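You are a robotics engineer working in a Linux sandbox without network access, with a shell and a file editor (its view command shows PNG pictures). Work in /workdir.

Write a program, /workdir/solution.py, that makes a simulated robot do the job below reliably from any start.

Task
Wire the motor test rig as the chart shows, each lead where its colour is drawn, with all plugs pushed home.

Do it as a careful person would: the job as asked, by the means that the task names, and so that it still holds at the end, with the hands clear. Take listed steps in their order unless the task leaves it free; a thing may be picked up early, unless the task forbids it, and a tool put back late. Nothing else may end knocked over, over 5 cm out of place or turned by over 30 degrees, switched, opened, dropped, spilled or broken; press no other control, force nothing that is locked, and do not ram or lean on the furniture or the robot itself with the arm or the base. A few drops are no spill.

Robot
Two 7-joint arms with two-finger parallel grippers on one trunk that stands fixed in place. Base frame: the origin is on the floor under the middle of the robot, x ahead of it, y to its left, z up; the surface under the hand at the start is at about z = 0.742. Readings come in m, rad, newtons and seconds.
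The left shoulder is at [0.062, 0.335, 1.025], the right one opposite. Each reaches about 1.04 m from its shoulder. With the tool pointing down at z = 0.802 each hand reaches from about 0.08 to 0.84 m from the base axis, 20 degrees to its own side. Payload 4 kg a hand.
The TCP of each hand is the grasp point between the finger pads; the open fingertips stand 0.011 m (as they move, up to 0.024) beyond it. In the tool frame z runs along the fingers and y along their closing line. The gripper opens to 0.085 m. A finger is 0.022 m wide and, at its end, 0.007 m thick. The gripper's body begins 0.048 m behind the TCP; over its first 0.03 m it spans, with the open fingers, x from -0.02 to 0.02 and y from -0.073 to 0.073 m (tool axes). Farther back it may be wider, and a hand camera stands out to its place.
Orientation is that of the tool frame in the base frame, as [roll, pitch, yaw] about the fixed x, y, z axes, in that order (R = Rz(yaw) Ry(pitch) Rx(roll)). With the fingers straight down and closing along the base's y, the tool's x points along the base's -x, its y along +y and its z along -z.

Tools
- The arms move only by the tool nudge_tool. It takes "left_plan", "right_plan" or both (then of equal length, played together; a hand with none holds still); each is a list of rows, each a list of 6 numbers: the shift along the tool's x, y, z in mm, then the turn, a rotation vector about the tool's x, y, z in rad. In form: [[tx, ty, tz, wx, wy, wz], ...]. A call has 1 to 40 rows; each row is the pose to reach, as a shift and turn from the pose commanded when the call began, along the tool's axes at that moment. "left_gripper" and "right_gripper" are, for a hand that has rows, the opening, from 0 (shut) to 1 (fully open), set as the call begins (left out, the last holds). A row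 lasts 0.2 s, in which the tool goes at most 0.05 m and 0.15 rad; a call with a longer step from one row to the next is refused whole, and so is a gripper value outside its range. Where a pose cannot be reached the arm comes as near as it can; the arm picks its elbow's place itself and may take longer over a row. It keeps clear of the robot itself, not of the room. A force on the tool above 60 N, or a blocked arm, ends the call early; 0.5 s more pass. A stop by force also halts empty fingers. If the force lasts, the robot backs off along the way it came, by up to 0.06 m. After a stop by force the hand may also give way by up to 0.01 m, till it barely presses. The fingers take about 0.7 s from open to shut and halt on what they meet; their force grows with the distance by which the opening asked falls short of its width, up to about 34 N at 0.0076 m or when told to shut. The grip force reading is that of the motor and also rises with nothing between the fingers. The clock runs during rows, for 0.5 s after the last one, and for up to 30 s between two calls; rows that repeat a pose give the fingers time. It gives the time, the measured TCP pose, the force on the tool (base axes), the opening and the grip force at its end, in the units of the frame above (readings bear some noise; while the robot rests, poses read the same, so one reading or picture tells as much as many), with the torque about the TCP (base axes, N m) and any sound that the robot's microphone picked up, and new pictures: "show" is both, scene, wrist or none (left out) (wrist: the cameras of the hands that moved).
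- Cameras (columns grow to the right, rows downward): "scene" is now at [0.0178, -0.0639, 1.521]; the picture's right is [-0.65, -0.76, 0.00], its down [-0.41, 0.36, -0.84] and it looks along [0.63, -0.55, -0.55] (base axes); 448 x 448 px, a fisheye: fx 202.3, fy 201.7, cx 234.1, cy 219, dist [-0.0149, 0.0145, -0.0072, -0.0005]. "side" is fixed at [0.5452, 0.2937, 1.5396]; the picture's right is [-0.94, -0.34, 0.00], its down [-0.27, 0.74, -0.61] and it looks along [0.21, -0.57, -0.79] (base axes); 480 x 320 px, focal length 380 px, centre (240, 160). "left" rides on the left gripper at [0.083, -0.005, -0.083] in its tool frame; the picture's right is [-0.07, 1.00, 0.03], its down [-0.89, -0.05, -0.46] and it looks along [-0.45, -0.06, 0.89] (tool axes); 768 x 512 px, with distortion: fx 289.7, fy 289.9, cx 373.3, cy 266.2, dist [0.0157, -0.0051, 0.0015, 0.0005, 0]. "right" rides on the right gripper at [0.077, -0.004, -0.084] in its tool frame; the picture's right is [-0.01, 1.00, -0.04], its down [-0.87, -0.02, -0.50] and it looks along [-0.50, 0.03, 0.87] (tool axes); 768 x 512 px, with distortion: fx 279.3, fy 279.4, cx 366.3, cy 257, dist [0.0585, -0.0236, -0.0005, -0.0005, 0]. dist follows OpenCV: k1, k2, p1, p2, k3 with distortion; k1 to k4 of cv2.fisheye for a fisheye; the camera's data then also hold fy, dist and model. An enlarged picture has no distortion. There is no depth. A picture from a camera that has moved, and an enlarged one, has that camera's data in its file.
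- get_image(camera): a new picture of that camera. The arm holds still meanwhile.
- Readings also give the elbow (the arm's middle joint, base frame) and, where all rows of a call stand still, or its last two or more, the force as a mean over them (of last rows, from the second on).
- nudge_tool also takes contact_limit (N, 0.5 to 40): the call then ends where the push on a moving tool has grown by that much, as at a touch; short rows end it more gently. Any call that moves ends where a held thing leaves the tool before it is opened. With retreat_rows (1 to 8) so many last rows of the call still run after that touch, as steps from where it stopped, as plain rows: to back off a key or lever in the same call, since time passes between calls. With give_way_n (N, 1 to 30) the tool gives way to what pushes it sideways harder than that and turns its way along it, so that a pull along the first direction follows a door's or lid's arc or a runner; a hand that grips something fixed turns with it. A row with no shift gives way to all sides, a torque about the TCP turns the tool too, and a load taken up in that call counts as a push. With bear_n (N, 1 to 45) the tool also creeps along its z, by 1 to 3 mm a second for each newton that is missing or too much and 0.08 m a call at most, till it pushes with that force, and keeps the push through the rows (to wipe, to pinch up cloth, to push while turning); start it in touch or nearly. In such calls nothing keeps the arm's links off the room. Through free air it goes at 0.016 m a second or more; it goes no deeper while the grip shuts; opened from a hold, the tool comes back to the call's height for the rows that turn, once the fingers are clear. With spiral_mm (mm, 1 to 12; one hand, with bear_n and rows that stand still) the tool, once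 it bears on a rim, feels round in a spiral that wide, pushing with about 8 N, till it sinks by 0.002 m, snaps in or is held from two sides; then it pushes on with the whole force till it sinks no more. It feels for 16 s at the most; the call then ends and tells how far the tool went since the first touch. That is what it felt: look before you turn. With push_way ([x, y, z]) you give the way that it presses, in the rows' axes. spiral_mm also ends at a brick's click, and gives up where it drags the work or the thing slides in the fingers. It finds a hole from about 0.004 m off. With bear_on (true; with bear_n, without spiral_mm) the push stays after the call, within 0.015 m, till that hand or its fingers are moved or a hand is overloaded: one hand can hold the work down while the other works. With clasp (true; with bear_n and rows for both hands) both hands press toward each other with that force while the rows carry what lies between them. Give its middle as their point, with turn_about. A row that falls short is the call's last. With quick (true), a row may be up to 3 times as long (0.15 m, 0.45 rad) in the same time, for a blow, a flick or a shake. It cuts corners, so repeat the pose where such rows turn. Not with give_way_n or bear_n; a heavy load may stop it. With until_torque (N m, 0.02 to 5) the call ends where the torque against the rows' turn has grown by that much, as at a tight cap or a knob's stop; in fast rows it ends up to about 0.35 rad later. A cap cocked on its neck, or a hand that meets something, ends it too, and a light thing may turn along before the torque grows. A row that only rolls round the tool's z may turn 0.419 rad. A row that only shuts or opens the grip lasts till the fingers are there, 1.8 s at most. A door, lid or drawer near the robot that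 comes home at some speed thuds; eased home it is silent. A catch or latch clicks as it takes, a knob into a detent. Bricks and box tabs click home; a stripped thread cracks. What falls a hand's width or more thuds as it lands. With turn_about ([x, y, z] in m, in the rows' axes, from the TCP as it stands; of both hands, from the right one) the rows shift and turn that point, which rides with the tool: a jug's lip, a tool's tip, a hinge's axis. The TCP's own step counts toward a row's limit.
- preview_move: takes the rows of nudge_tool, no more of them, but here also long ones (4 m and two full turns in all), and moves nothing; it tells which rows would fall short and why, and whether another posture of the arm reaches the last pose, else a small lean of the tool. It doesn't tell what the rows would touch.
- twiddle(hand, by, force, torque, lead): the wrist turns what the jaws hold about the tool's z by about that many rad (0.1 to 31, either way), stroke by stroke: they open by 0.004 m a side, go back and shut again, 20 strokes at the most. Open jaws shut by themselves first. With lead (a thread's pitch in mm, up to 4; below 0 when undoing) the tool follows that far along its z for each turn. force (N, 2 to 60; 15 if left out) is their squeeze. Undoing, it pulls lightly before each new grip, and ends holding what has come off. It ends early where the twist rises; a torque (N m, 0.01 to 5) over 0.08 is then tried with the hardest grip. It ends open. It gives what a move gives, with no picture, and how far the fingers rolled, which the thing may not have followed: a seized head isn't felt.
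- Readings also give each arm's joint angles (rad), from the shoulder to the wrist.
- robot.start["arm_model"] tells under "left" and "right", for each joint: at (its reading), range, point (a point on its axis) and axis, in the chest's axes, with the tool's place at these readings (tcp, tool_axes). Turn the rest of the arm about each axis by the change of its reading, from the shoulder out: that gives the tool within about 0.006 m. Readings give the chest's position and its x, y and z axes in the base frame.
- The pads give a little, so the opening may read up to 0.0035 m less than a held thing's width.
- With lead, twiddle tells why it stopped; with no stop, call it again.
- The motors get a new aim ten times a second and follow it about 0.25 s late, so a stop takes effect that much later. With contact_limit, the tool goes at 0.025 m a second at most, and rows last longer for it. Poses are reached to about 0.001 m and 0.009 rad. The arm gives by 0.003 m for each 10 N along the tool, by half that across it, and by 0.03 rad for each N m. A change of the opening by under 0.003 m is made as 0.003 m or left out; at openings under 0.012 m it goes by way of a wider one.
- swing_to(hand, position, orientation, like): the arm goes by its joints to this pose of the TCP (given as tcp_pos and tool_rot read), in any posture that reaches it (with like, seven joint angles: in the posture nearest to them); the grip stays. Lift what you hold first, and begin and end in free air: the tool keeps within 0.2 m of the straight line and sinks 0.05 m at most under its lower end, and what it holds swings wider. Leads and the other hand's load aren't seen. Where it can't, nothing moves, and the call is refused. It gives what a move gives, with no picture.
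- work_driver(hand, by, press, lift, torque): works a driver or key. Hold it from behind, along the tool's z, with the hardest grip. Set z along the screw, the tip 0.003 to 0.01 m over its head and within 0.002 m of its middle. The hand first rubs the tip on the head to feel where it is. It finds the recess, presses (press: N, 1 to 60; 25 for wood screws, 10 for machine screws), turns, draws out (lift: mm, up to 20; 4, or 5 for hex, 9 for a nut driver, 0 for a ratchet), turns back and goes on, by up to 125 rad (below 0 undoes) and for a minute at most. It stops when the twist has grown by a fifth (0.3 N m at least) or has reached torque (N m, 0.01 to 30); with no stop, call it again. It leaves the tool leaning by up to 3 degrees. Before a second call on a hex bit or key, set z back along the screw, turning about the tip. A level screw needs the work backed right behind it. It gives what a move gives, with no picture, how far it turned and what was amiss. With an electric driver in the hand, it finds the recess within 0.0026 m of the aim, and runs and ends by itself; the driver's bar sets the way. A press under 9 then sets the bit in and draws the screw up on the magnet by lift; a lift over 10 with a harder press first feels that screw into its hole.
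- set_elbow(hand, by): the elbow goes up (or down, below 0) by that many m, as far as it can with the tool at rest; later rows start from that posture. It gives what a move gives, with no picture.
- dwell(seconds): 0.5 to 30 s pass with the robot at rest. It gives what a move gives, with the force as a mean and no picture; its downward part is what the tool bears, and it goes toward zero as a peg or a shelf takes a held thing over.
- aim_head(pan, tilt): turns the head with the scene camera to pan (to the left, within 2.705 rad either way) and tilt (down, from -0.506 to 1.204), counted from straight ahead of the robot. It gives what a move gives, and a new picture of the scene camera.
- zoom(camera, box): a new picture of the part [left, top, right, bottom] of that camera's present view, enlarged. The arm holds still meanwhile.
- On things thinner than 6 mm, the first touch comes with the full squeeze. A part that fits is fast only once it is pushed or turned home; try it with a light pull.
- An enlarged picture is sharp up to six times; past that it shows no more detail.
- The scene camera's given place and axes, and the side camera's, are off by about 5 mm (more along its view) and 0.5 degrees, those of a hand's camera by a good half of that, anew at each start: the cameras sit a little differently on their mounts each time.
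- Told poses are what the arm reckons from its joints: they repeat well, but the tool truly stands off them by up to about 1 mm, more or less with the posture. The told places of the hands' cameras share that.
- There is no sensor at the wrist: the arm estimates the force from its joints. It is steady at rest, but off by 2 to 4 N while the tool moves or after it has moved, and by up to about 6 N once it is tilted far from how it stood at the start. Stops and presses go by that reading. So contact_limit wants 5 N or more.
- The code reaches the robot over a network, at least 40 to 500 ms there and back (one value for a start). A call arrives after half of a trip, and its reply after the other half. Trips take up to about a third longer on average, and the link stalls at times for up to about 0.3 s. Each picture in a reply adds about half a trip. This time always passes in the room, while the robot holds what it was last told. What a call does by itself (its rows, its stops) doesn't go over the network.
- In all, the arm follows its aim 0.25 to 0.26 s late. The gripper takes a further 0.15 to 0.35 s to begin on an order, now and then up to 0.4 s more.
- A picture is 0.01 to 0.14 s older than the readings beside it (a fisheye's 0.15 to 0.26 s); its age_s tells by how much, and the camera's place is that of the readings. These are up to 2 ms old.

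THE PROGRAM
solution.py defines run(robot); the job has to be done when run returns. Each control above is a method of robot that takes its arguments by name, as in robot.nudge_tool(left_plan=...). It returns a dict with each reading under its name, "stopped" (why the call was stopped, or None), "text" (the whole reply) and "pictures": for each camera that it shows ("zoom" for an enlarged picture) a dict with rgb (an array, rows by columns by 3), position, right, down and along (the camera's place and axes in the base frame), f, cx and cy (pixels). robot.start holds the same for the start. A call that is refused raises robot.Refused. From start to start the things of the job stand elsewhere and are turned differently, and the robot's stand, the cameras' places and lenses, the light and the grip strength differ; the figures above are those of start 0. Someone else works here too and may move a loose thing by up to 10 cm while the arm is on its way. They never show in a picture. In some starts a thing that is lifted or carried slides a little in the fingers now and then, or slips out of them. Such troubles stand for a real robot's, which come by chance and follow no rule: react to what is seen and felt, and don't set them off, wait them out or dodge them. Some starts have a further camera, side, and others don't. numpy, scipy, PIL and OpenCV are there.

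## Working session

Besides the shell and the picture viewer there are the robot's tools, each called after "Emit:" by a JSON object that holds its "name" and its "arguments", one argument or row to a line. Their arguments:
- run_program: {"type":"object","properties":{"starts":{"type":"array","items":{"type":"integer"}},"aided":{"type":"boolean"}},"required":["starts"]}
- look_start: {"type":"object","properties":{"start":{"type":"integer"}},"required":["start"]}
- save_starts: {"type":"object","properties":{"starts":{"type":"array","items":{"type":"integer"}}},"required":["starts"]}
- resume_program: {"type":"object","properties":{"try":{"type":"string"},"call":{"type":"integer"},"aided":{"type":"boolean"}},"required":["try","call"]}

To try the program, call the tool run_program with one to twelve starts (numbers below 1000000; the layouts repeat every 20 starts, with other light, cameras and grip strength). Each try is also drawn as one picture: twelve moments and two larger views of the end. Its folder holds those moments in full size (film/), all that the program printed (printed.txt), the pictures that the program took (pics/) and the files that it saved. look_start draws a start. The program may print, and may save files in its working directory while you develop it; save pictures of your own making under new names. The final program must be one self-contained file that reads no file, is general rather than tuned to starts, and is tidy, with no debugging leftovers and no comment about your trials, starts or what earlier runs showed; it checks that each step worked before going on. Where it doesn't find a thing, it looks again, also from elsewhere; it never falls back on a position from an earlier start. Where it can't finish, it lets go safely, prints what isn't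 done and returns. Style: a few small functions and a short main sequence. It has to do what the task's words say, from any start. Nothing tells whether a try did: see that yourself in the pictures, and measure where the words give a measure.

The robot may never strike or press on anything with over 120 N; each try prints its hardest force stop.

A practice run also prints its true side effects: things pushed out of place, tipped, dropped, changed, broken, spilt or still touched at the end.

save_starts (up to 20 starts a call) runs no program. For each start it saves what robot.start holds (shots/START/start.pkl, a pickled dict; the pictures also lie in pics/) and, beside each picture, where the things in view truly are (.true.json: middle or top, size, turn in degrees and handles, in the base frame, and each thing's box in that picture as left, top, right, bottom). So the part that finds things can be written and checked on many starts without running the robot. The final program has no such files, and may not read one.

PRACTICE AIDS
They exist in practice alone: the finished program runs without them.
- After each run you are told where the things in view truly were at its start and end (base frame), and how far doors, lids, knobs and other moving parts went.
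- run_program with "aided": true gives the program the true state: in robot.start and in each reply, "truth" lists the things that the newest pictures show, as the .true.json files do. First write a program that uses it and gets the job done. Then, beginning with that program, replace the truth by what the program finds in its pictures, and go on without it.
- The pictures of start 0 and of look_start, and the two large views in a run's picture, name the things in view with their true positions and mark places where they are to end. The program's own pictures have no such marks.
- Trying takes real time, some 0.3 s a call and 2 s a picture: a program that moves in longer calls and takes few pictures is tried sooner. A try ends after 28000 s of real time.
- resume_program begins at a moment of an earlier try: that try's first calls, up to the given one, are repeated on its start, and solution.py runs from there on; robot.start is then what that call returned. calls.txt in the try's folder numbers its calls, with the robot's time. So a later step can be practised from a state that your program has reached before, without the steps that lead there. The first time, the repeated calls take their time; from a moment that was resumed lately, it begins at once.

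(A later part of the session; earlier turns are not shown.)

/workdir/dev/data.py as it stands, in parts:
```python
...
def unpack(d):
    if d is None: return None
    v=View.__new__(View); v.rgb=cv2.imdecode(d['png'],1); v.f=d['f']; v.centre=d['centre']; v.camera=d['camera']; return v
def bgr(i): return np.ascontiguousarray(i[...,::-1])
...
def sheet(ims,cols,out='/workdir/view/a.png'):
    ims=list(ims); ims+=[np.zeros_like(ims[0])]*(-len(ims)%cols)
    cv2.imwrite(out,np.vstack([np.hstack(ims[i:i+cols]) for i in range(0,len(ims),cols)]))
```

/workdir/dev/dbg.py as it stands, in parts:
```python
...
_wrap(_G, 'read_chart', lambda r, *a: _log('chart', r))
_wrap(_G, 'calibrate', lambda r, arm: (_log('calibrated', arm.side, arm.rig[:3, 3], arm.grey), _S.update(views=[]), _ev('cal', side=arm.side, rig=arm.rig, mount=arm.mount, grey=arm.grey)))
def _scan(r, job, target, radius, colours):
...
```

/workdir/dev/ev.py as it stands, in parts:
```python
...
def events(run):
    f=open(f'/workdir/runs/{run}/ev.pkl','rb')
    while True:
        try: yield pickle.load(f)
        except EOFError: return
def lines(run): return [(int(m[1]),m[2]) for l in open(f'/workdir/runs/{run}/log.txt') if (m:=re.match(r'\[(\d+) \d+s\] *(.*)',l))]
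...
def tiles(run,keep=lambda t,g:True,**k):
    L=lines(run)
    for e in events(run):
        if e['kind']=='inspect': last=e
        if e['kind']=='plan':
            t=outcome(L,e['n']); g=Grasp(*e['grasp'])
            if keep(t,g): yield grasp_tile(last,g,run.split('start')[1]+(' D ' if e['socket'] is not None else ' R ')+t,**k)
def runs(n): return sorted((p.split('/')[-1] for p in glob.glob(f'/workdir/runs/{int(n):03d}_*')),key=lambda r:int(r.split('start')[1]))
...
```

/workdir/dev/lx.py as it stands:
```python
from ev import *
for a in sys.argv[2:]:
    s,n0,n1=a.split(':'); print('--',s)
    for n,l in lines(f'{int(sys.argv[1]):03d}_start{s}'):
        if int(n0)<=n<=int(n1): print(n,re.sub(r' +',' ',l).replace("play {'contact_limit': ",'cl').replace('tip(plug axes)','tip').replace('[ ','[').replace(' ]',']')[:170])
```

View /workdir/view/a.png

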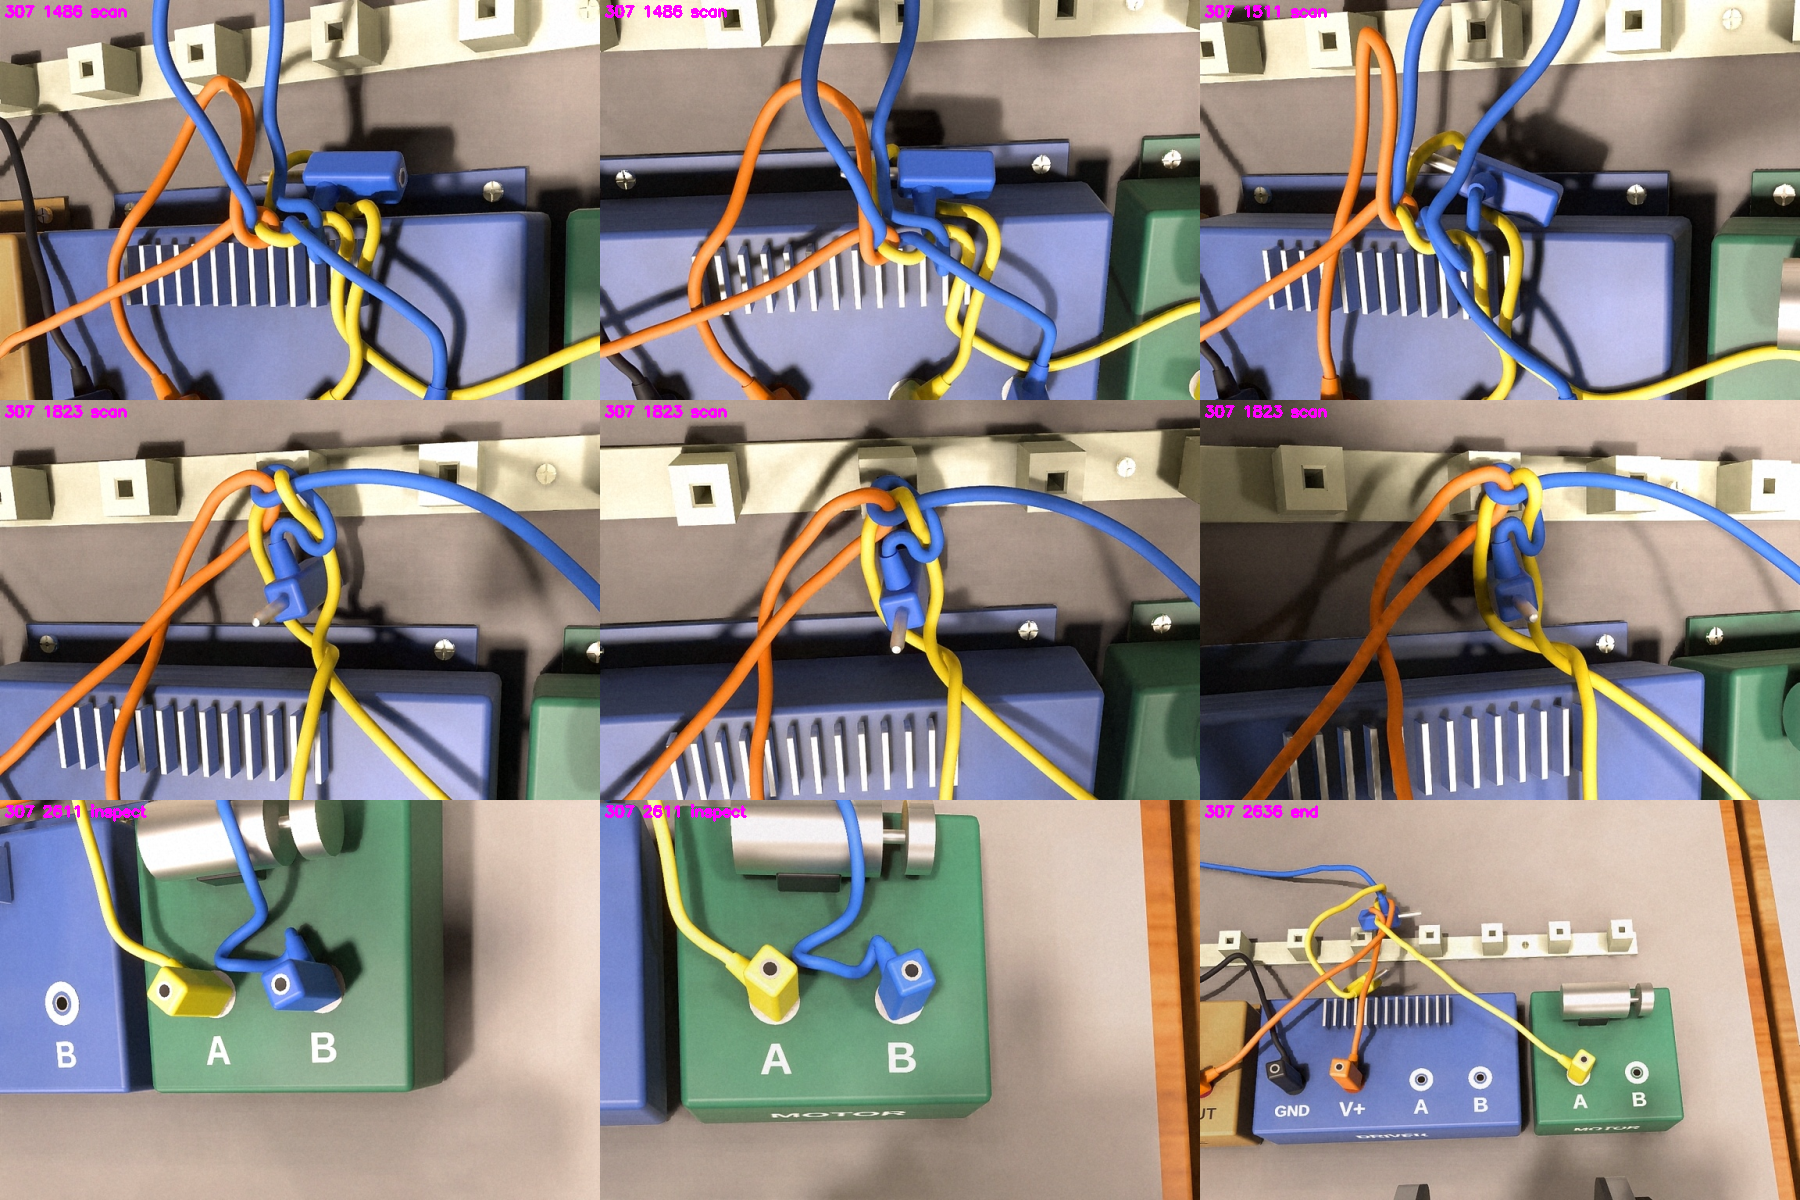

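```bash
cd /workdir/dev; grep "PRESS\|SETBACK\|HOIST\|laid\|TWIST\|pushed\|passed its" ../runs/029_start314/log.txt | cut -c1-100 | sed 's/wire_all wire try_plug attempt//; s/  */ /g' | awk '{printf "%s | ", $0} END {print ""}'; python3 lx.py 29 314:300:330 314:850:875 314:1105:1130
```

```text
[174 361s] pushed -0.3 F 13.5 in -2 True | [176 364s] PRESS 0 0 h 0.0 True | [216 451s] SETBACK the plug has turned too far in the fingers < <genexpr> wire_all wire try_plug att | [223 465s] laid [-104.5 174.9 10.6] pin [0.2 1. 0. ] | [228 476s] PRESS 4 None h -13.5 False | [272 568s] pushed -0.2 F 18.1 in 1 True | [274 572s] PRESS 4 0 h -0.1 True | [316 650s] play {} the force on the tool passed its limit at 60 N (the readings are from after the | [316 650s] pushed -0.1 F 1.4 in 1 True | [318 653s] PRESS 5 0 h -0.1 True | [336 681s] SETBACK the fingers missed the plug < advance pick | [358 720s] SETBACK the hand was held up on its way < wire try_plug attempt advance lay_down travel | [382 769s] SETBACK something is in the way of the fingers < advance p | [395 796s] SETBACK something is in the way of the fingers < advance p | [416 836s] SETBACK the hand was held up on its way < wire try_plug attempt advance lay_down travel | [463 926s] pushed -0.3 F 14.6 in 0 True | [465 929s] PRESS 3 0 h -0.2 True | [513 1035s] pushed 8.1 F 25.3 in 1 False | [523 1049s] PRESS 8 0 h -2.6 False | [564 1124s] pushed -0.2 F 17.5 in -1 True | [566 1127s] PRESS 6 0 h 0.2 True | [621 1240s] pushed -0.1 F 19.7 in -1 True | [623 1244s] PRESS 1 0 h -0.4 True | [686 1344s] pushed 1.5 F 26.6 in 1 True | [703 1367s] pushed 1.8 F 20.7 in 2 True | [705 1369s] PRESS 2 2.2 h 2.2 True | [710 1383s] TWIST 1.7 ['fingers rolled: 1.693'] 18.7 | [725 1405s] pushed 2.5 F 20.1 in 2 True | [742 1428s] pushed 2.3 F 20.8 in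 4 True | [744 1430s] PRESS 2 2.5 h 2.5 True | [749 1447s] TWIST -3.4 ['fingers rolled: -3.403'] 18.7 | [764 1469s] pushed -0.2 F 13.4 in 1 True | [766 1472s] PRESS 2 0 h -0.0 True | [814 1558s] pushed 3.9 F 43.5 in 4 False | [840 1592s] pushed 4.0 F 43.2 in 2 False | [842 1595s] PRESS 9 6.3 h 6.3 False | [847 1609s] TWIST 1.7 ['fingers rolled: 1.693'] 24.5 | [870 1639s] play {} the force on the tool passed its limit at 78 N (the readings are from after th | [870 1639s] pushed 3.7 F 5.4 in 3 False | [896 1671s] pushed 3.1 F 46.0 in 9 False | [898 1674s] PRESS 9 5.9 h 5.9 False | [903 1700s] TWIST -3.4 ['fingers rolled: -3.403'] 25.3 | [926 1728s] pushed 4.2 F 45.5 in 7 False | [952 1761s] pushed 3.2 F 43.9 in 4 False | [954 1764s] PRESS 9 6.2 h 6.2 False | [959 1792s] TWIST 5.1 ['fingers rolled: 5.096'] 25.3 | [980 1820s] pushed -0.0 F 31.0 in 2 True | [997 1843s] pushed 2.5 F 21.5 in 1 True | [999 1846s] PRESS 9 2.8 h 2.8 True | [1017 1870s] pushed 2.3 F 23.2 in 5 True | [1034 1892s] pushed 2.7 F 20.3 in 1 True | [1036 1894s] PRESS 9 2.7 h 2.7 True | [1055 1927s] SETBACK the hand was held up on its way < wire try_plug attempt advance lay_down travel | [1063 1940s] PRESS 9 None h -13.2 False | [1124 2050s] play {} the force on the tool passed its limit at 60 N (the readings are from after t | [1124 2050s] pushed -0.3 F -0.8 in -1 True | [1126 2053s] PRESS 9 0 h -0.2 True | [1178 2153s] pushed -0.3 F 24.8 in 1 True | [1180 2156s] PRESS 7 0 h -0.2 True | [1184 2163s] PRESS 0 0 h -0.1 False | [1188 2168s] PRESS 1 0 h -0.2 False | [1192 2174s] PRESS 2 0 h -0.2 False | [1196 2179s] PRESS 3 0 h -0.1 False | [1200 2185s] PRESS 4 0 h 0.1 False | [1204 2190s] PRESS 5 0 h -0.1 False | [1208 2195s] PRESS 6 0 h -0.2 False | [1212 2200s] PRESS 7 0 h -0.0 False | [1221 2211s] pushed 12.8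 F 15.5 in -1 False | [1223 2213s] PRESS 8 13.8 h 13.8 False | [1227 2218s] PRESS 9 0 h -0.1 False | [1240 2236s] SETBACK something is in the way of the fingers < advance | [1250 2248s] pushed 13.0 F 16.0 in -1 False | [1252 2250s] PRESS 8 13.6 h 13.6 False | [1280 2311s] laid [ 2.6 179.7 23.3] pin [-0.7 0.5 -0.4] | [1285 2322s] PRESS 8 None h -13.2 False | [1334 2414s] pushed 1.3 F 29.9 in -1 True | [1350 2435s] pushed 3.2 F 20.1 in 2 True | [1352 2438s] PRESS 8 3.2 h 3.2 True | [1357 2452s] TWIST 1.7 ['fingers rolled: 1.693'] 25.3 | [1372 2473s] pushed 2.7 F 23.5 in 2 True | [1389 2494s] pushed 2.9 F 22.1 in 1 True | [1391 2497s] PRESS 8 2.8 h 2.8 True | [1396 2524s] TWIST -3.4 ['fingers rolled: -3.403'] 24.8 | [1410 2542s] pushed 3.1 F 22.2 in 4 True | [1427 2564s] pushed 3.1 F 22.1 in 2 True | [1429 2567s] PRESS 8 3.3 h 3.3 True | [1434 2595s] TWIST 5.1 ['fingers rolled: 5.096'] 25.3 | [1449 2616s] pushed 5.0 F 20.5 in 1 True | [1466 2638s] pushed 4.8 F 20.8 in 1 True | [1468 2641s] PRESS 8 5.0 h 5.0 True | [1473 2677s] TWIST -6.8 ['fingers rolled: -6.283', 'stopped: the grip shut on nothing'] 12.7 | [1488 2698s] pushed 5.1 F 21.9 in 3 True | [1505 2720s] pushed 4.8 F 21.3 in 0 True | [1507 2722s] PRESS 8 5.2 h 5.2 True | [1532 2773s] laid [ 4.8 179.5 24.7] pin [-0.5 0.6 -0.6] | [1537 2783s] PRESS 8 None h -14.3 False | [1559 2827s] SETBACK the fingers missed the plug < advance pick | [1579 2867s] SETBACK the plug has turned too far in the fingers < <genexpr> wire_all wire try_plug a | [1587 2882s] laid [ 16.5 175.5 15.5] pin [-0.2 1. -0.1] | [1592 2894s] PRESS 8 None h -11.5 False | [1652 3019s] pushed -0.4 F 32.7 in 5 True | [1654 3023s] PRESS 8 0 h -0.5 True | [1658 3031s] PRESS 0 0 h 0.1 False | [1662 3036s] PRESS 1 0 h -0.3 False | [1666 3042s] PRESS 2 0 h -0.3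 False | [1670 3047s] PRESS 3 0 h 0.0 False | [1674 3052s] PRESS 4 0 h -0.0 False | [1678 3058s] PRESS 5 0 h -0.1 False | [1682 3063s] PRESS 6 0 h -0.1 False | [1686 3068s] PRESS 7 0 h -0.1 False | [1690 3074s] PRESS 8 0 h -0.1 False | [1694 3079s] PRESS 9 0 h -0.2 False | [1697 3084s] SETBACK end < _run_module_as_main _run_code <module> run attempt <lambda> | 
-- 314
307 cl8} TOUCH at [26.2 0.7 99.6] d [-0.8 0.7 18.8] F [1. 1. 0.7] w 0.0
316 heard: snap
316 play {} the force on the tool passed its limit at 60 N (the readings are from after the at [26.4 -0.5 93.8] d [-0.6 2.4 12.2] F [0.8 -0.8 1.4] w 0.0
316 pushed -0.1 F 1.4 in 1 True
318 cl8} TOUCH at [27.2 0.8 93.7] d [0.2 0.8 12.9] F [0.8 1.3 2.] w 0.0
318 PRESS 5 0 h -0.1 True
325 scan [-128. 76. 11.] orange 0.79
325 INSPECT right orange 0.79 at [-114.3 98. 7.4] pin [-0.8 -0.6 -0.] sl [0.5 -0.7 0.4] moved 27
325 plan 9.4 grasp 6.4 o21 sq1 slant -62.3 z [-0.5 -0. -0.9] socket 3 [0.5 0.9]
-- 314
854 cl8} TOUCH at [220.5 -0.1 100.5] d [0.5 -0.1 19.7] F [1.1 0.5 0.7] w 0.0
870 play {} the force on the tool passed its limit at 78 N (the readings are from after the at [220. -1.5 97.6] d [2.3 4.4 29.1] F [0.4 -3.4 5.4] w 0.0
870 pushed 3.7 F 5.4 in 3 False
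872 cl8} TOUCH at [219. 1.3 97.4] d [-1. 1.3 16.6] F [-0.3 -1.3 -0.1] w 0.0
-- 314
1105 cl7} TOUCH at [211. 10.9 96.4] d [0.3 0.7 14.8] F [1.9 -1.8 0.4] w 12.0
1106 play {'bear_n': 16, 'spiral_mm': 3} SANK at [208.8 11.4 86.8] d [-2.2 0.5 -9.6] F [2.4 -1.9 1.1] w 12.0
1114 cl8} TOUCH at [221.1 0.8 99.4] d [1.1 0.8 18.6] F [0.4 0.3 -0.6] w 0.0
1124 heard: snap
1124 play {} the force on the tool passed its limit at 60 N (the readings are from after the at [220.3 0.2 93.6] d [1.3 2.9 14.2] F [-0.6 0.8 -0.8] w 0.0
1124 pushed -0.3 F -0.8 in -1 True
1126 cl8} TOUCH at [221.2 0.6 93.6] d [1.2 0.6 12.8] F [-0.3 0.5 0.7] w 0.0
1126 PRESS 9 0 h -0.2 True
```

```bash
cd /workdir/dev; cat ev.py; cat > t50.py <<'E'
from ev import *
import collections
T=[]
for run in sorted(glob.glob('/workdir/runs/024_*')+glob.glob('/workdir/runs/029_*')):
    name=run.split('/')[-1]
    L=list(lines(name))
    ns=[n for n,l in L if 'held up' in l and 'lay_down' in l]
    c=collections.Counter(l.split('SETBACK ')[1].split(' <')[0][-14:] for n,l in L if 'SETBACK' in l and 'end' not in l)
    print(name,ns,dict(c), 'unplug', sum('HOISTED' in l or 'hoist ' in l for n,l in L))
    if ns:
        E=[e for e in events(name) if e['kind']=='inspect']
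        last=-999
        for n in ns:
            if n-last>150:
                e=[e for e in E if e['n']<n][-1]
                e2=next((e for e in E if e['n']>n),e)
                im=cv2.resize(bgr(unpack(e2['views'][0]).rgb),(450,300),interpolation=cv2.INTER_AREA); cv2.putText(im,f"{name[-3:]} {n} {e['plug'][1]}",(4,16),0,0.6,(255,0,255),2); T.append(im)
                last=n
sheet(T,4)
hs=[float(l.split(' h ')[1].split()[0]) for run in glob.glob('/workdir/runs/02[49]_*') for n,l in lines(run.split('/')[-1]) if re.search(r'PRESS \d 0 h',l)]
print(np.sort(hs)[:12],np.sort(hs)[-12:],len(hs))
E
OMP_NUM_THREADS=1 python3 t50.py
```

```text
from data import *
import sys,re
def events(run):
    f=open(f'/workdir/runs/{run}/ev.pkl','rb')
    while True:
        try: yield pickle.load(f)
        except EOFError: return
def lines(run): return [(int(m[1]),m[2]) for l in open(f'/workdir/runs/{run}/log.txt') if (m:=re.match(r'\[(\d+) \d+s\] *(.*)',l))]
def outcome(L,n):
    o=[]
    for k,l in L:
        if k<=n: continue
        if l.startswith(('INSPECT','SURVEY')): break
        if l.startswith('picked'): o.append('w'+l.split()[2])
        if 'left the tool' in l: o.append('LOST')
        if l.startswith('SETBACK'): o.append('!'+'.'.join(l.split('<')[0].split()[-2:]))
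        if l.startswith('laid'): o.append('laid')
        if l.startswith('PRESS'): o.append('P'+':'.join(l.split()[1:]))
    return ' '.join(o)
def grasp_tile(e,g,text,n=200,r=45,vi=0):
    v=unpack(e['views'][vi]); P=e['plug'][0]; im=crop(v,P[:3,3],[P],f"{e['n']} {COLOURS[e['plug'][1]][:3]} f{e['plug'][2]:.2f}"+(f" c{g.cost:.1f} o{g.opening:.0f}" if g else ''),n,r)
    c=v.pixels(P[:3,3]); k=n/2/(v.f*r/np.linalg.norm(v.camera[:3,3]-P[:3,3]))
    if g:
        for s in (-1,1):
            q=carry(g.tool,[[x,s*(g.opening/2+y),23] for x,y in ((-11,0),(11,0),(11,6.5),(-11,6.5))])
            cv2.polylines(im,[np.int32((v.pixels(q)-c)*k+n/2)],True,(255,0,255),1,cv2.LINE_AA)
    cv2.rectangle(im,(0,n-15),(n,n),(0,0,0),-1); cv2.putText(im,text,(2,n-4),0,0.4,(255,255,255),1)
    return im
def tiles(run,keep=lambda t,g:True,**k):
    L=lines(run)
    for e in events(run):
        if e['kind']=='inspect': last=e
        if e['kind']=='plan':
            t=outcome(L,e['n']); g=Grasp(*e['grasp'])
            if keep(t,g): yield grasp_tile(last,g,run.split('start')[1]+(' D ' if e['socket'] is not None else ' R ')+t,**k)
def runs(n): return sorted((p.split('/')[-1] for p in glob.glob(f'/workdir/runs/{int(n):03d}_*')),key=lambda r:int(r.split('start')[1]))
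if __name__=='__main__':
    keep=eval('lambda t,g:'+(sys.argv[2] if len(sys.argv)>2 else 'True'))
    T=[t for r in (runs(sys.argv[1]) if '_' not in sys.argv[1] else [sys.argv[1]]) for t in tiles(r,keep)]; print(len(T)); sheet(T[:81],9)
024_start200 [] {'ack as it rose': 1, 'ft the fingers': 1, 'issed the plug': 2} unplug 0
024_start201 [437] {'issed the plug': 3, ' up on its way': 1} unplug 0
024_start202 [1065, 1828, 1899, 1920, 1945] {'ug has slipped': 1, 'ack as it rose': 6, ' up on its way': 5, 'of the fingers': 4, 'issed the plug': 1, 'ind the socket': 1} unplug 1
024_start208 [746] {'issed the plug': 1, ' up on its way': 2, 'of the fingers': 2, 'in the fingers': 1, 'ug has slipped': 1, 'ind the socket': 1} unplug 0
024_start209 [] {'of the fingers': 2, 'ind the socket': 1, 'in the fingers': 1, ' way to a pose': 1} unplug 0
024_start210 [] {'ind the socket': 3} unplug 0
024_start211 [] {'of the fingers': 3, ' way to a pose': 1, 'issed the plug': 1} unplug 1
024_start213 [404, 440, 803] {' up on its way': 4, ' way to a pose': 1, 'of the fingers': 1, 'in the fingers': 1} unplug 0
024_start214 [] {' up on its way': 1} unplug 0
024_start215 [] {'ind the socket': 1, 'in the fingers': 1} unplug 0
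024_start216 [583, 705, 878, 1252] {'ind the socket': 1, 'of the fingers': 2, ' up on its way': 4, 'issed the plug': 5, ' way to a pose': 1} unplug 1
024_start217 [569, 598, 754, 825, 854] {' up on its way': 5, 'ack as it rose': 2, 'issed the plug': 2} unplug 0
029_start300 [746] {'ind the socket': 3, 'plug was found': 2, ' up on its way': 1, 'issed the plug': 1, 'of the fingers': 1} unplug 1
029_start302 [] {'issed the plug': 1} unplug 0
029_start303 [] {'of the fingers': 2} unplug 0
029_start304 [] {} unplug 0
029_start305 [] {'issed the plug': 1} unplug 0
029_start306 [681] {'in the fingers': 1, 'issed the plug': 6, 'of the fingers': 2, 'ack as it rose': 1, ' up on its way': 1} unplug 0
029_start307 [636, 666, 711, 843, 1501, 1531, 1834, 2085, 2265, 2598] {'issed the plug': 15, 'ack as it rose': 2, ' up on its way': 12} unplug 2
029_start312 [573] {'issed the plug': 7, ' up on its way': 1} unplug 0
029_start313 [435] {' up on its way': 1, 'issed the plug': 2, 'ind the socket': 1} unplug 0
029_start314 [358, 416, 1055] {'in the fingers': 2, 'issed the plug': 2, ' up on its way': 3, 'of the fingers': 3} unplug 0
029_start318 [] {'issed the plug': 1, 'of the fingers': 1} unplug 0
029_start319 [] {'issed the plug': 1} unplug 0
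[-2.6 -0.5 -0.4 -0.4 -0.4 -0.4 -0.4 -0.4 -0.3 -0.3 -0.3 -0.3] [0.7 0.7 0.7 0.7 0.7 0.7 0.8 0.9 0.9 0.9 0.9 0.9] 491
```

View /workdir/view/a.png

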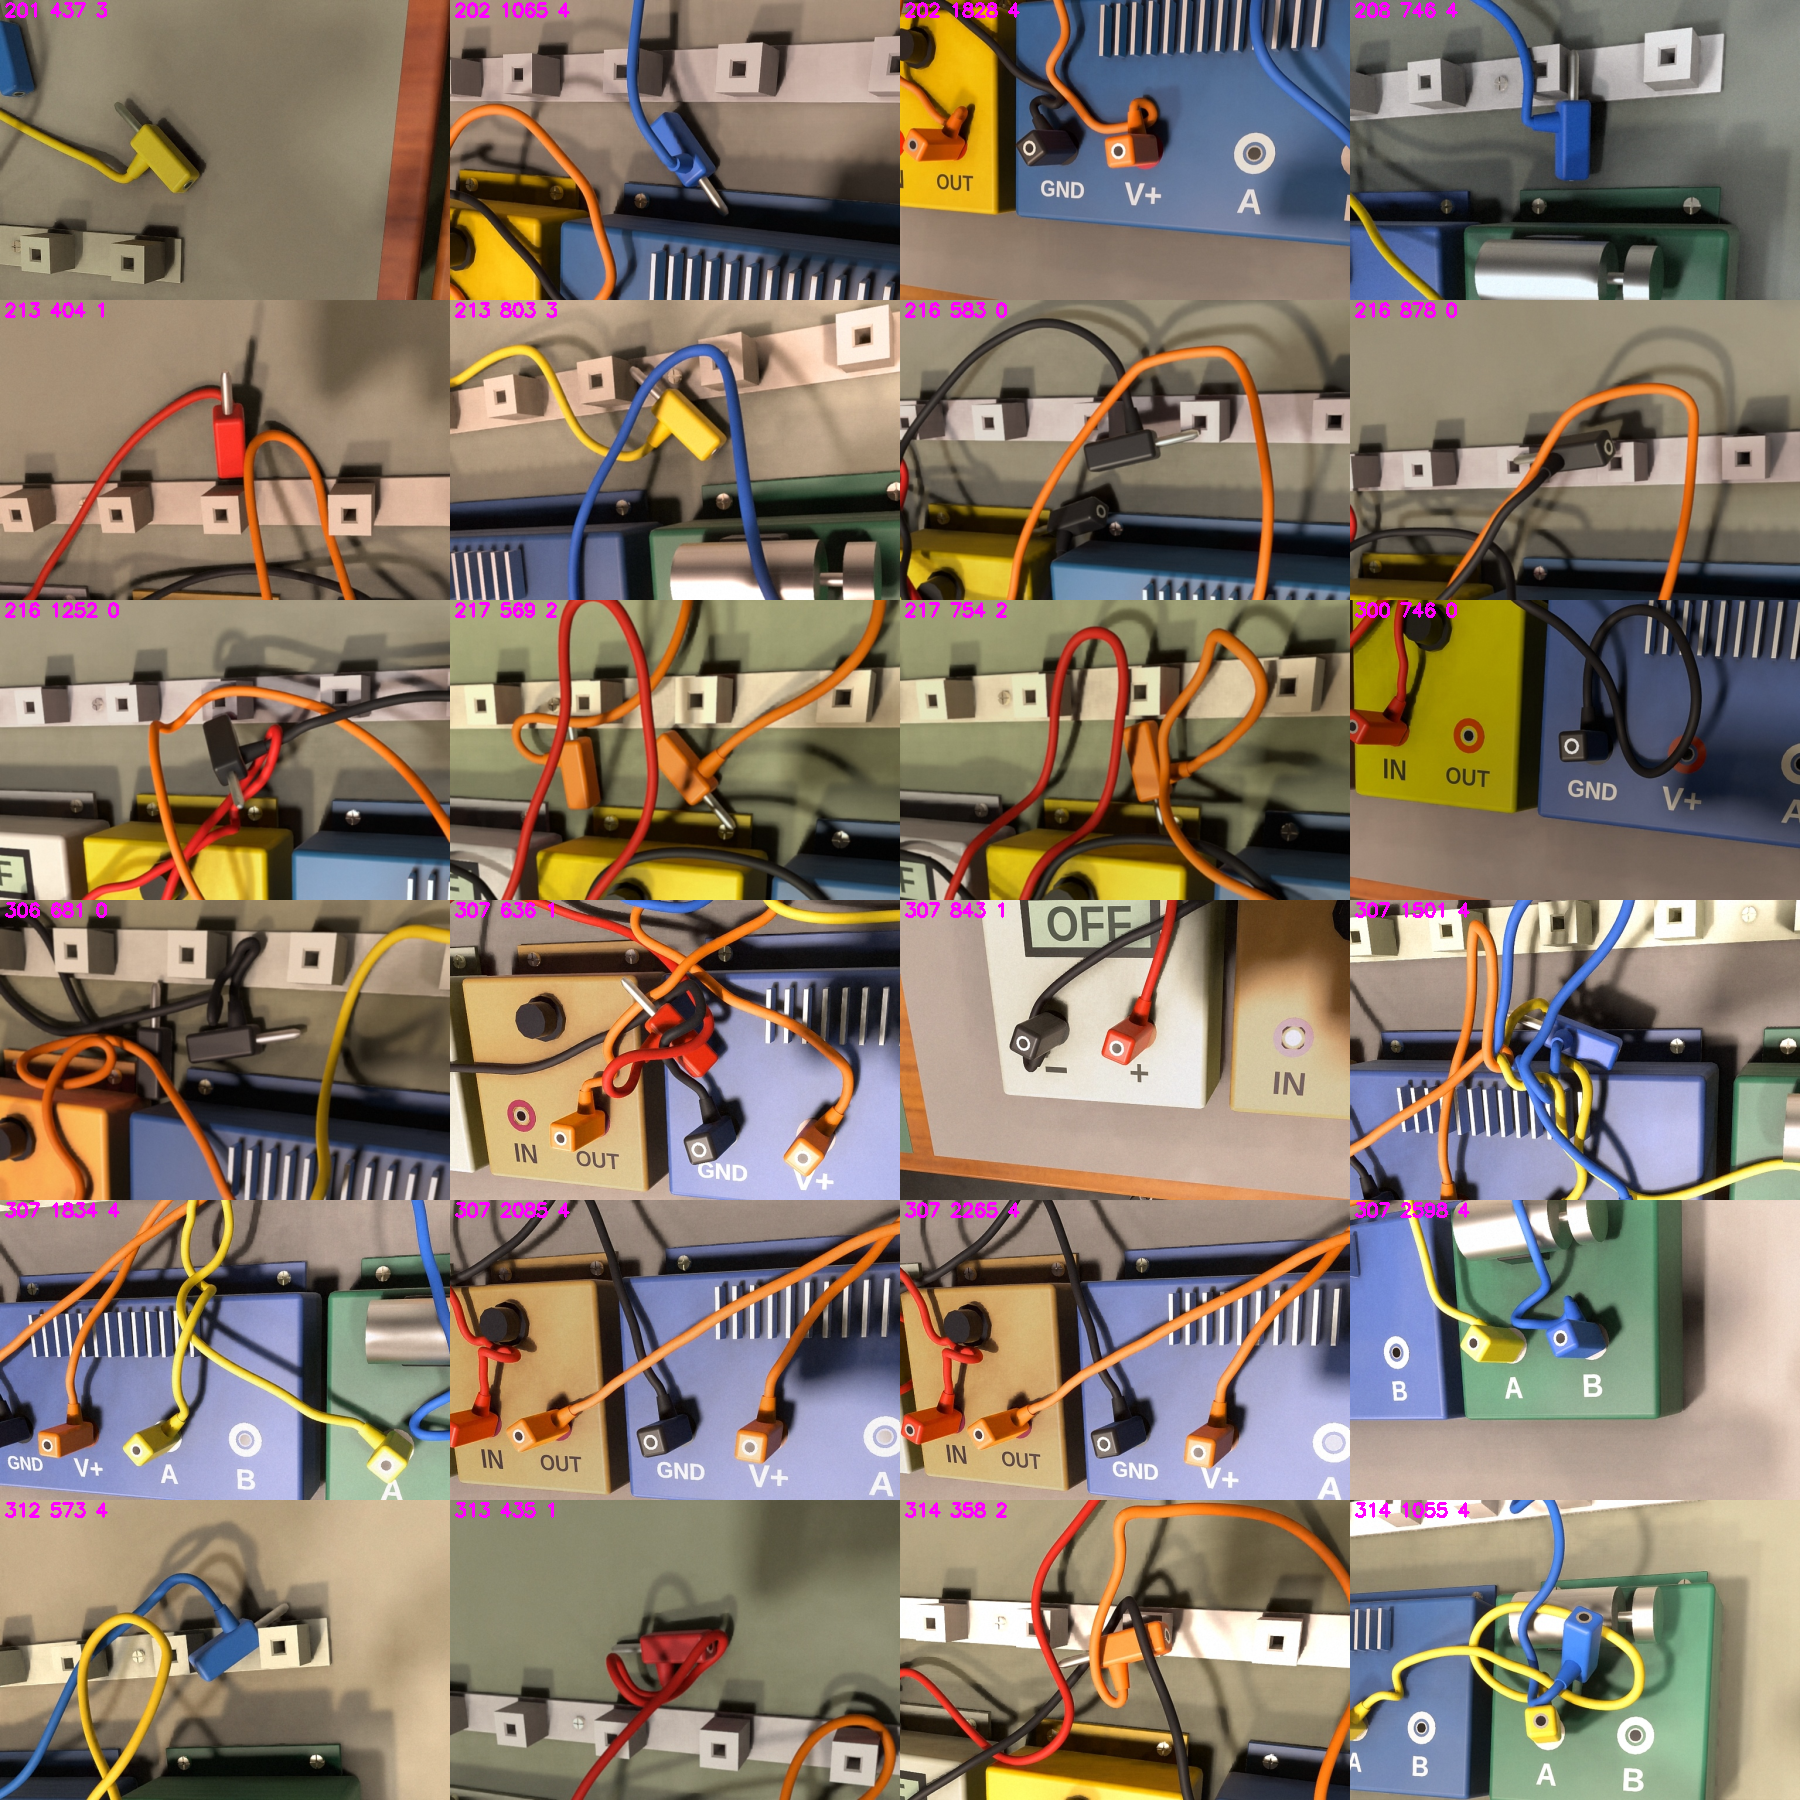

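```bash
cd /workdir/dev; python3 - <<'E'
from ev import *
T=list(tiles('029_start307',n=260,r=50)); print(len(T)); sheet(T[-21:],7)
E
python3 lx.py 29 307:1983:2625 | grep  "INSPECT\|plan\|blue 0\|picked\|cl14" | cut -c1-130
```

```text
42
1999 SURVEY [130. 20. 0.] blue 0.17 [117 89 8]
2043 scan [117. 89. 8.] blue 0.12
2073 scan [118. 89. 10.] blue 0.18
2073 INSPECT right blue 0.18 at [117.7 88.4 8.1] pin [0.6 0.8 -0.1] sl [-0.8 0.6 -0.] moved 1
2073 plan 7.3 grasp 1.7 o32 sq0 slant -85.4 z [0.1 -0.1 -1.] socket None None
2082 picked w 20.4 miss [0.5 0. 1.1] F [-6.5 -4.5 -3.7]
2084 cl14} TOUCH at [128.1 109.3 113.3] d [-123.2 -69.8 28.3] F [-5.6 -1.6 -3.3] w 20.1
2103 SURVEY [142. 20. 0.] blue 0.07 [124 94 7]
2109 SURVEY [-108. 110. 0.] blue 0.14 [-9 39 48]
2166 scan [-9. 39. 48.] blue 0.14
2166 INSPECT right blue 0.14 at [-8.6 40.7 49.4] pin [0.9 0.3 0.2] sl [-0.2 0.1 1.] moved 3
2166 plan 6.7 grasp 2.2 o21 sq1 slant -73.6 z [0.4 0.2 -0.9] socket 7 [-0.5 -0.9]
2191 SURVEY [200. 20. 0.] blue 0.12 [123 95 8]
2250 scan [123. 95. 8.] blue 0.19 | blue 0.06
2250 INSPECT right blue 0.19 at [123.3 93.6 8.3] pin [0.6 0.8 -0.] sl [-0.8 0.6 0.1] moved 1
2250 plan 9.9 grasp 3.8 o41 sq0 slant 102.7 z [0.1 -0.2 -1.] socket None None
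2262 cl14} TOUCH at [125.5 122.3 34.7] d [-0.3 -0.3 -21.7] F [-1.8 -1.6 -4.3] w 23.1
2262 picked w 23.1 miss [-0.6 0. 6.2] F [-1.4 1.9 -4.3]
2263 cl14} TOUCH at [125.5 122.3 34.8] d [-0. -0. -90.2] F [-1.5 -0.8 -4.6] w 23.1
2264 cl14} TOUCH at [124.4 123. 34.8] d [-106.3 -66.2 -50.2] F [-2.1 -1.3 -2.6] w 22.8
2325 scan [113. 0. 40.] blue 0.06
2345 SURVEY [-119. 110. 0.] blue 0.07 [-9 40 53]
2424 scan [-9. 40. 53.] blue 0.14 | blue 0.12
2424 INSPECT right blue 0.14 at [-9.5 38. 51.4] pin [-0.8 -0.5 0.1] sl [-0.6 0.8 -0.3] moved 3
2424 plan 4.4 grasp 2.5 o24 sq1 slant -52.2 z [-0.7 -0.3 -0.7] socket 7 [0. 1.]
2449 SURVEY [151. 20. 0.] blue 0.07 [121 94 7]
2455 SURVEY [-99. 110. 0.] blue 0.13 [-9 40 49]
2497 scan [-21. 49. 48.] blue 0.14 | blue 0.09
2513 scan [-9. 43. 51.] blue 0.16 | blue 0.05
2513 INSPECT right blue 0.16 at [-20.2 47.9 50.9] pin [0.2 -1. -0.1] sl [0.9 0.2 -0.4] moved 12
2513 plan 2.5 grasp 0.8 o20 sq1 slant -79.1 z [-0.3 -0.2 -0.9] socket 7 [0.8 0.6]
2530 SURVEY [195. 110. 0.] blue 0.12 [121 93 7]
2536 SURVEY [195. 20. 0.] blue 0.12 [121 94 7]
2585 scan [121. 93. 7.] blue 0.12
2585 INSPECT right blue 0.12 at [121.6 93.4 7.] pin [0.5 0.8 0.] sl [-0.8 0.5 0.1] moved 1
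2585 plan 6.4 grasp 3.4 o34 sq0 slant 86.5 z [0.1 0. -1.] socket None None
2595 picked w 20.1 miss [-0.6 0. 1.7] F [-0.4 -4.6 -3.2]
2597 cl14} TOUCH at [129.8 107. 111.9] d [-116.6 -66.6 26.9] F [-3.8 -1.5 -4.1] w 20.1
2611 INSPECT right blue 1.00 at [220. 0. 55.] pin [0. 0. -1.] sl [-0.4 0.9 0.] PULL moved 144
2611 plan 4.3 grasp 0.6 o20 sq1 slant 8.4 z [0.1 -0.1 -1.] socket None None
2619 picked w 11.9 miss [-0.3 0. 0.] F [0.4 0.4 -4.2]
```

View /workdir/view/a.png

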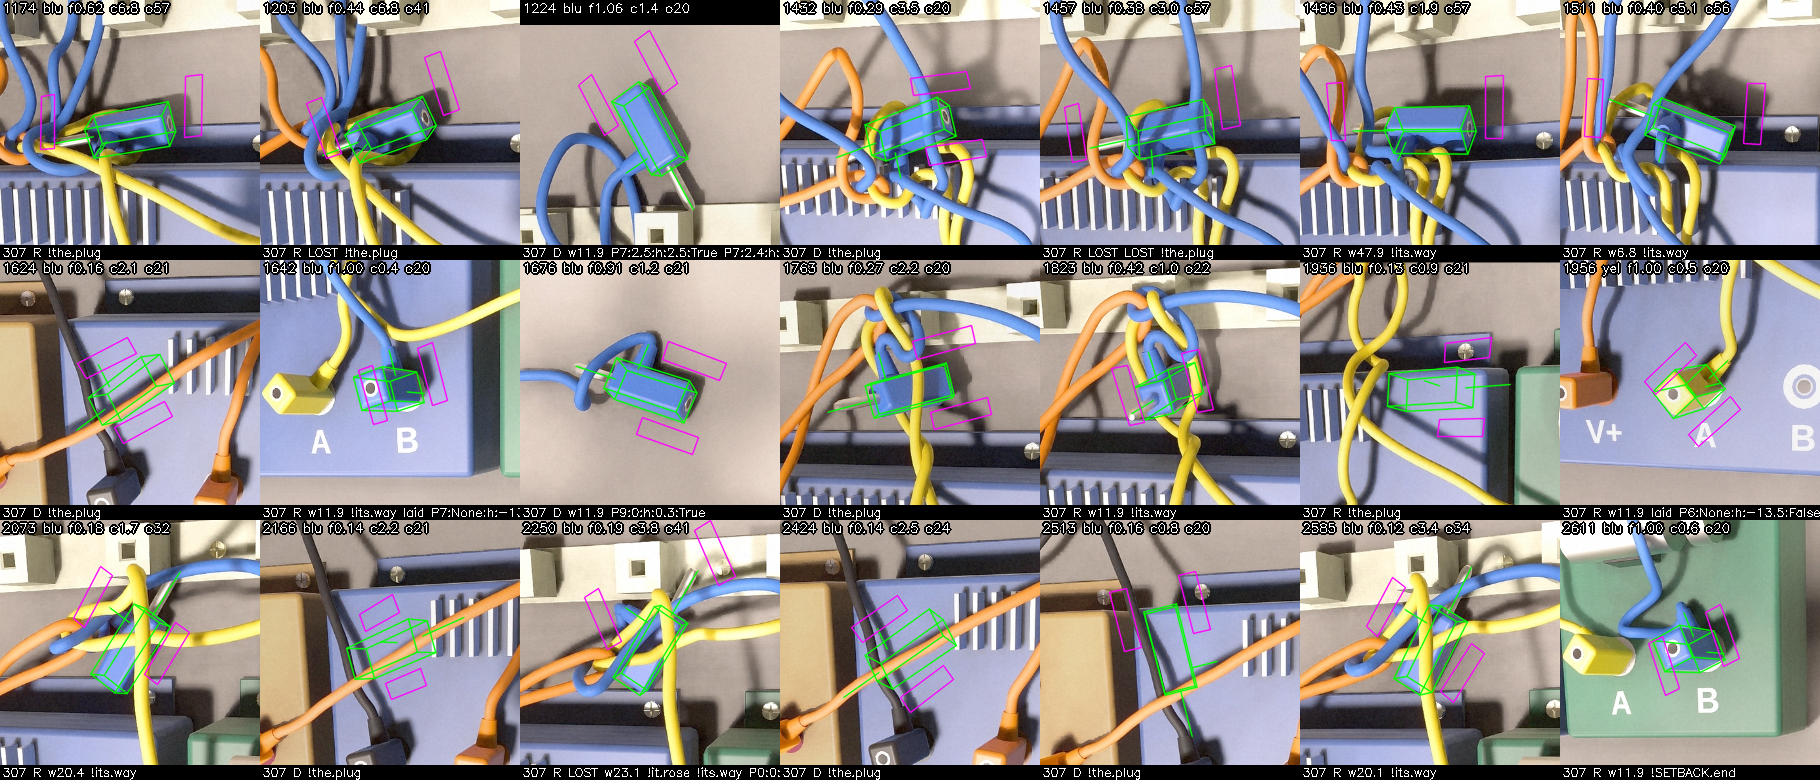

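```bash
cd /workdir/dev; python3 - <<'E'
from ev import *
for r in runs(29):
    L=lines(r); o=[];u=[]; t=None; snap=-1
    for n,l in L:
        if 'TOUCH' in l: t=n
        if 'snap' in l: snap=n
        if l.startswith('pushed'):
            if snap>t: o.append(f"{snap-t}:{float(l.split()[3]):.0f}")
            elif 'False' in l and float(l.split()[3])>35: u.append(f"{n-t}:{float(l.split()[3]):.0f}@{l.split()[1]}")
    print(r[-3:],*o,'| unsnapped',*u)
print(sorted(float(l.split()[2]) for r in runs(29)+runs(24) for n,l in lines(r) if re.match(r'PRESS \d \d+\.\d',l)))
for r in runs(29)+runs(24):
    L=lines(r); z=[float(l.split()[-1]) for n,l in L if l.startswith('felt')]; c=[float(l.split(']')[0].split()[-1]) for n,l in L if l.startswith('calibrated')]
    print(np.round(np.subtract(z,c),1),end=' ')
E
```

```text
300 8:20 10:22 9:20 11:24 10:18 8:21 8:22 9:20 9:21 9:20 10:23 | unsnapped
302 8:22 3:7 | unsnapped
303 7:15 7:18 7:19 8:17 7:18 10:22 9:22 8:19 8:19 | unsnapped
304 7:20 9:20 13:29 12:21 11:28 10:20 10:20 13:25 8:20 5:16 | unsnapped
305 13:30 12:32 12:25 9:20 9:20 10:22 9:19 9:20 9:21 9:17 | unsnapped 16:44@2.1 16:46@2.2
306 5:12 4:9 4:7 5:13 4:10 7:12 6:15 4:10 | unsnapped
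307 16:39 8:18 9:20 8:18 9:21 9:16 9:19 7:19 8:18 10:24 8:19 | unsnapped
312 8:13 9:18 8:15 8:12 7:17 7:16 7:15 7:13 8:16 10:18 | unsnapped
313 9:21 9:18 9:19 10:19 10:18 11:23 9:19 10:24 9:21 9:22 | unsnapped
314 7:14 8:18 9:1 7:15 8:18 9:20 10:27 13:31 10:-1 11:25 12:30 15:33 | unsnapped 15:44@3.9 16:43@4.0 16:46@3.1 16:46@4.2 16:44@3.2
318 12:26 11:25 9:20 9:18 9:20 16:43 10:23 10:24 10:23 9:20 11:28 | unsnapped
319 9:19 5:13 6:11 7:12 7:14 7:19 6:11 6:9 6:15 | unsnapped
[1.0, 1.1, 1.2, 1.3, 1.3, 1.4, 2.2, 2.3, 2.4, 2.4, 2.4, 2.5, 2.5, 2.7, 2.7, 2.7, 2.8, 2.8, 2.8, 2.9, 3.0, 3.0, 3.1, 3.1, 3.1, 3.2, 3.3, 3.3, 3.3, 3.4, 3.4, 3.4, 3.5, 3.5, 3.5, 3.5, 3.5, 3.5, 3.6, 3.7, 3.9, 5.0, 5.1, 5.2, 5.9, 6.2, 6.3, 13.6, 13.7, 13.8]
[0.  0.1] [0.2 0. ] [ 0.5 -0.5] [0.2 0.2] [-0.5 -0.4] [ 0.1 -0.1] [-0.1 -0.8] [-0.2 -0. ] [ 0.1 -0.3] [-0.  -0.3] [-0.1 -0.3] [0.2 0. ] [-0.4 -0.5] [ 0.1 -0.2] [0.6 0.1] [0.5 0.6] [-0.1 -0.2] [0.3 0.7] [-0.2  0. ] [ 0.2 -0.1] [ 0.2 -0.2] [-0.  0.] [0. 0.] [-0.2 -0.7] 
```

```bash
cd /workdir/dev; grep -B6 -A3 "PRESS . 1\.[0-4] " ../runs/02[49]_*/log.txt | grep "PRESS\|pushed\|TWIST" | sed 's/..\/runs\///; s/\/log.txt//; s/  */ /g' | cut -c1-90
```

```text
024_start200-[587 1378s] pushed 0.3 F 50.0 in 7 True
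024_start200:[597 1396s] PRESS 3 1.4 h 1.4 True
024_start211-[553 1111s] pushed 1.1 F 14.7 in 1 True
024_start211:[563 1126s] PRESS 3 1.1 h 1.1 True
024_start215-[689 1458s] pushed 1.1 F 11.8 in 0 True
024_start215:[699 1473s] PRESS 6 1.3 h 1.3 True
024_start215-[791 1660s] pushed 1.4 F 11.5 in -1 True
024_start215:[801 1676s] PRESS 6 1.0 h 1.0 True
024_start216-[947 1998s] pushed 1.2 F 16.7 in 3 True
024_start216:[957 2014s] PRESS 0 1.2 h 1.2 True
029_start313-[656 1402s] pushed 1.1 F 24.5 in 2 True
029_start313-[673 1428s] pushed 1.2 F 22.2 in 2 True
029_start313:[675 1431s] PRESS 7 1.3 h 1.3 True
029_start313-[680 1445s] TWIST 1.7 ['fingers rolled: 1.693'] 25.5
```

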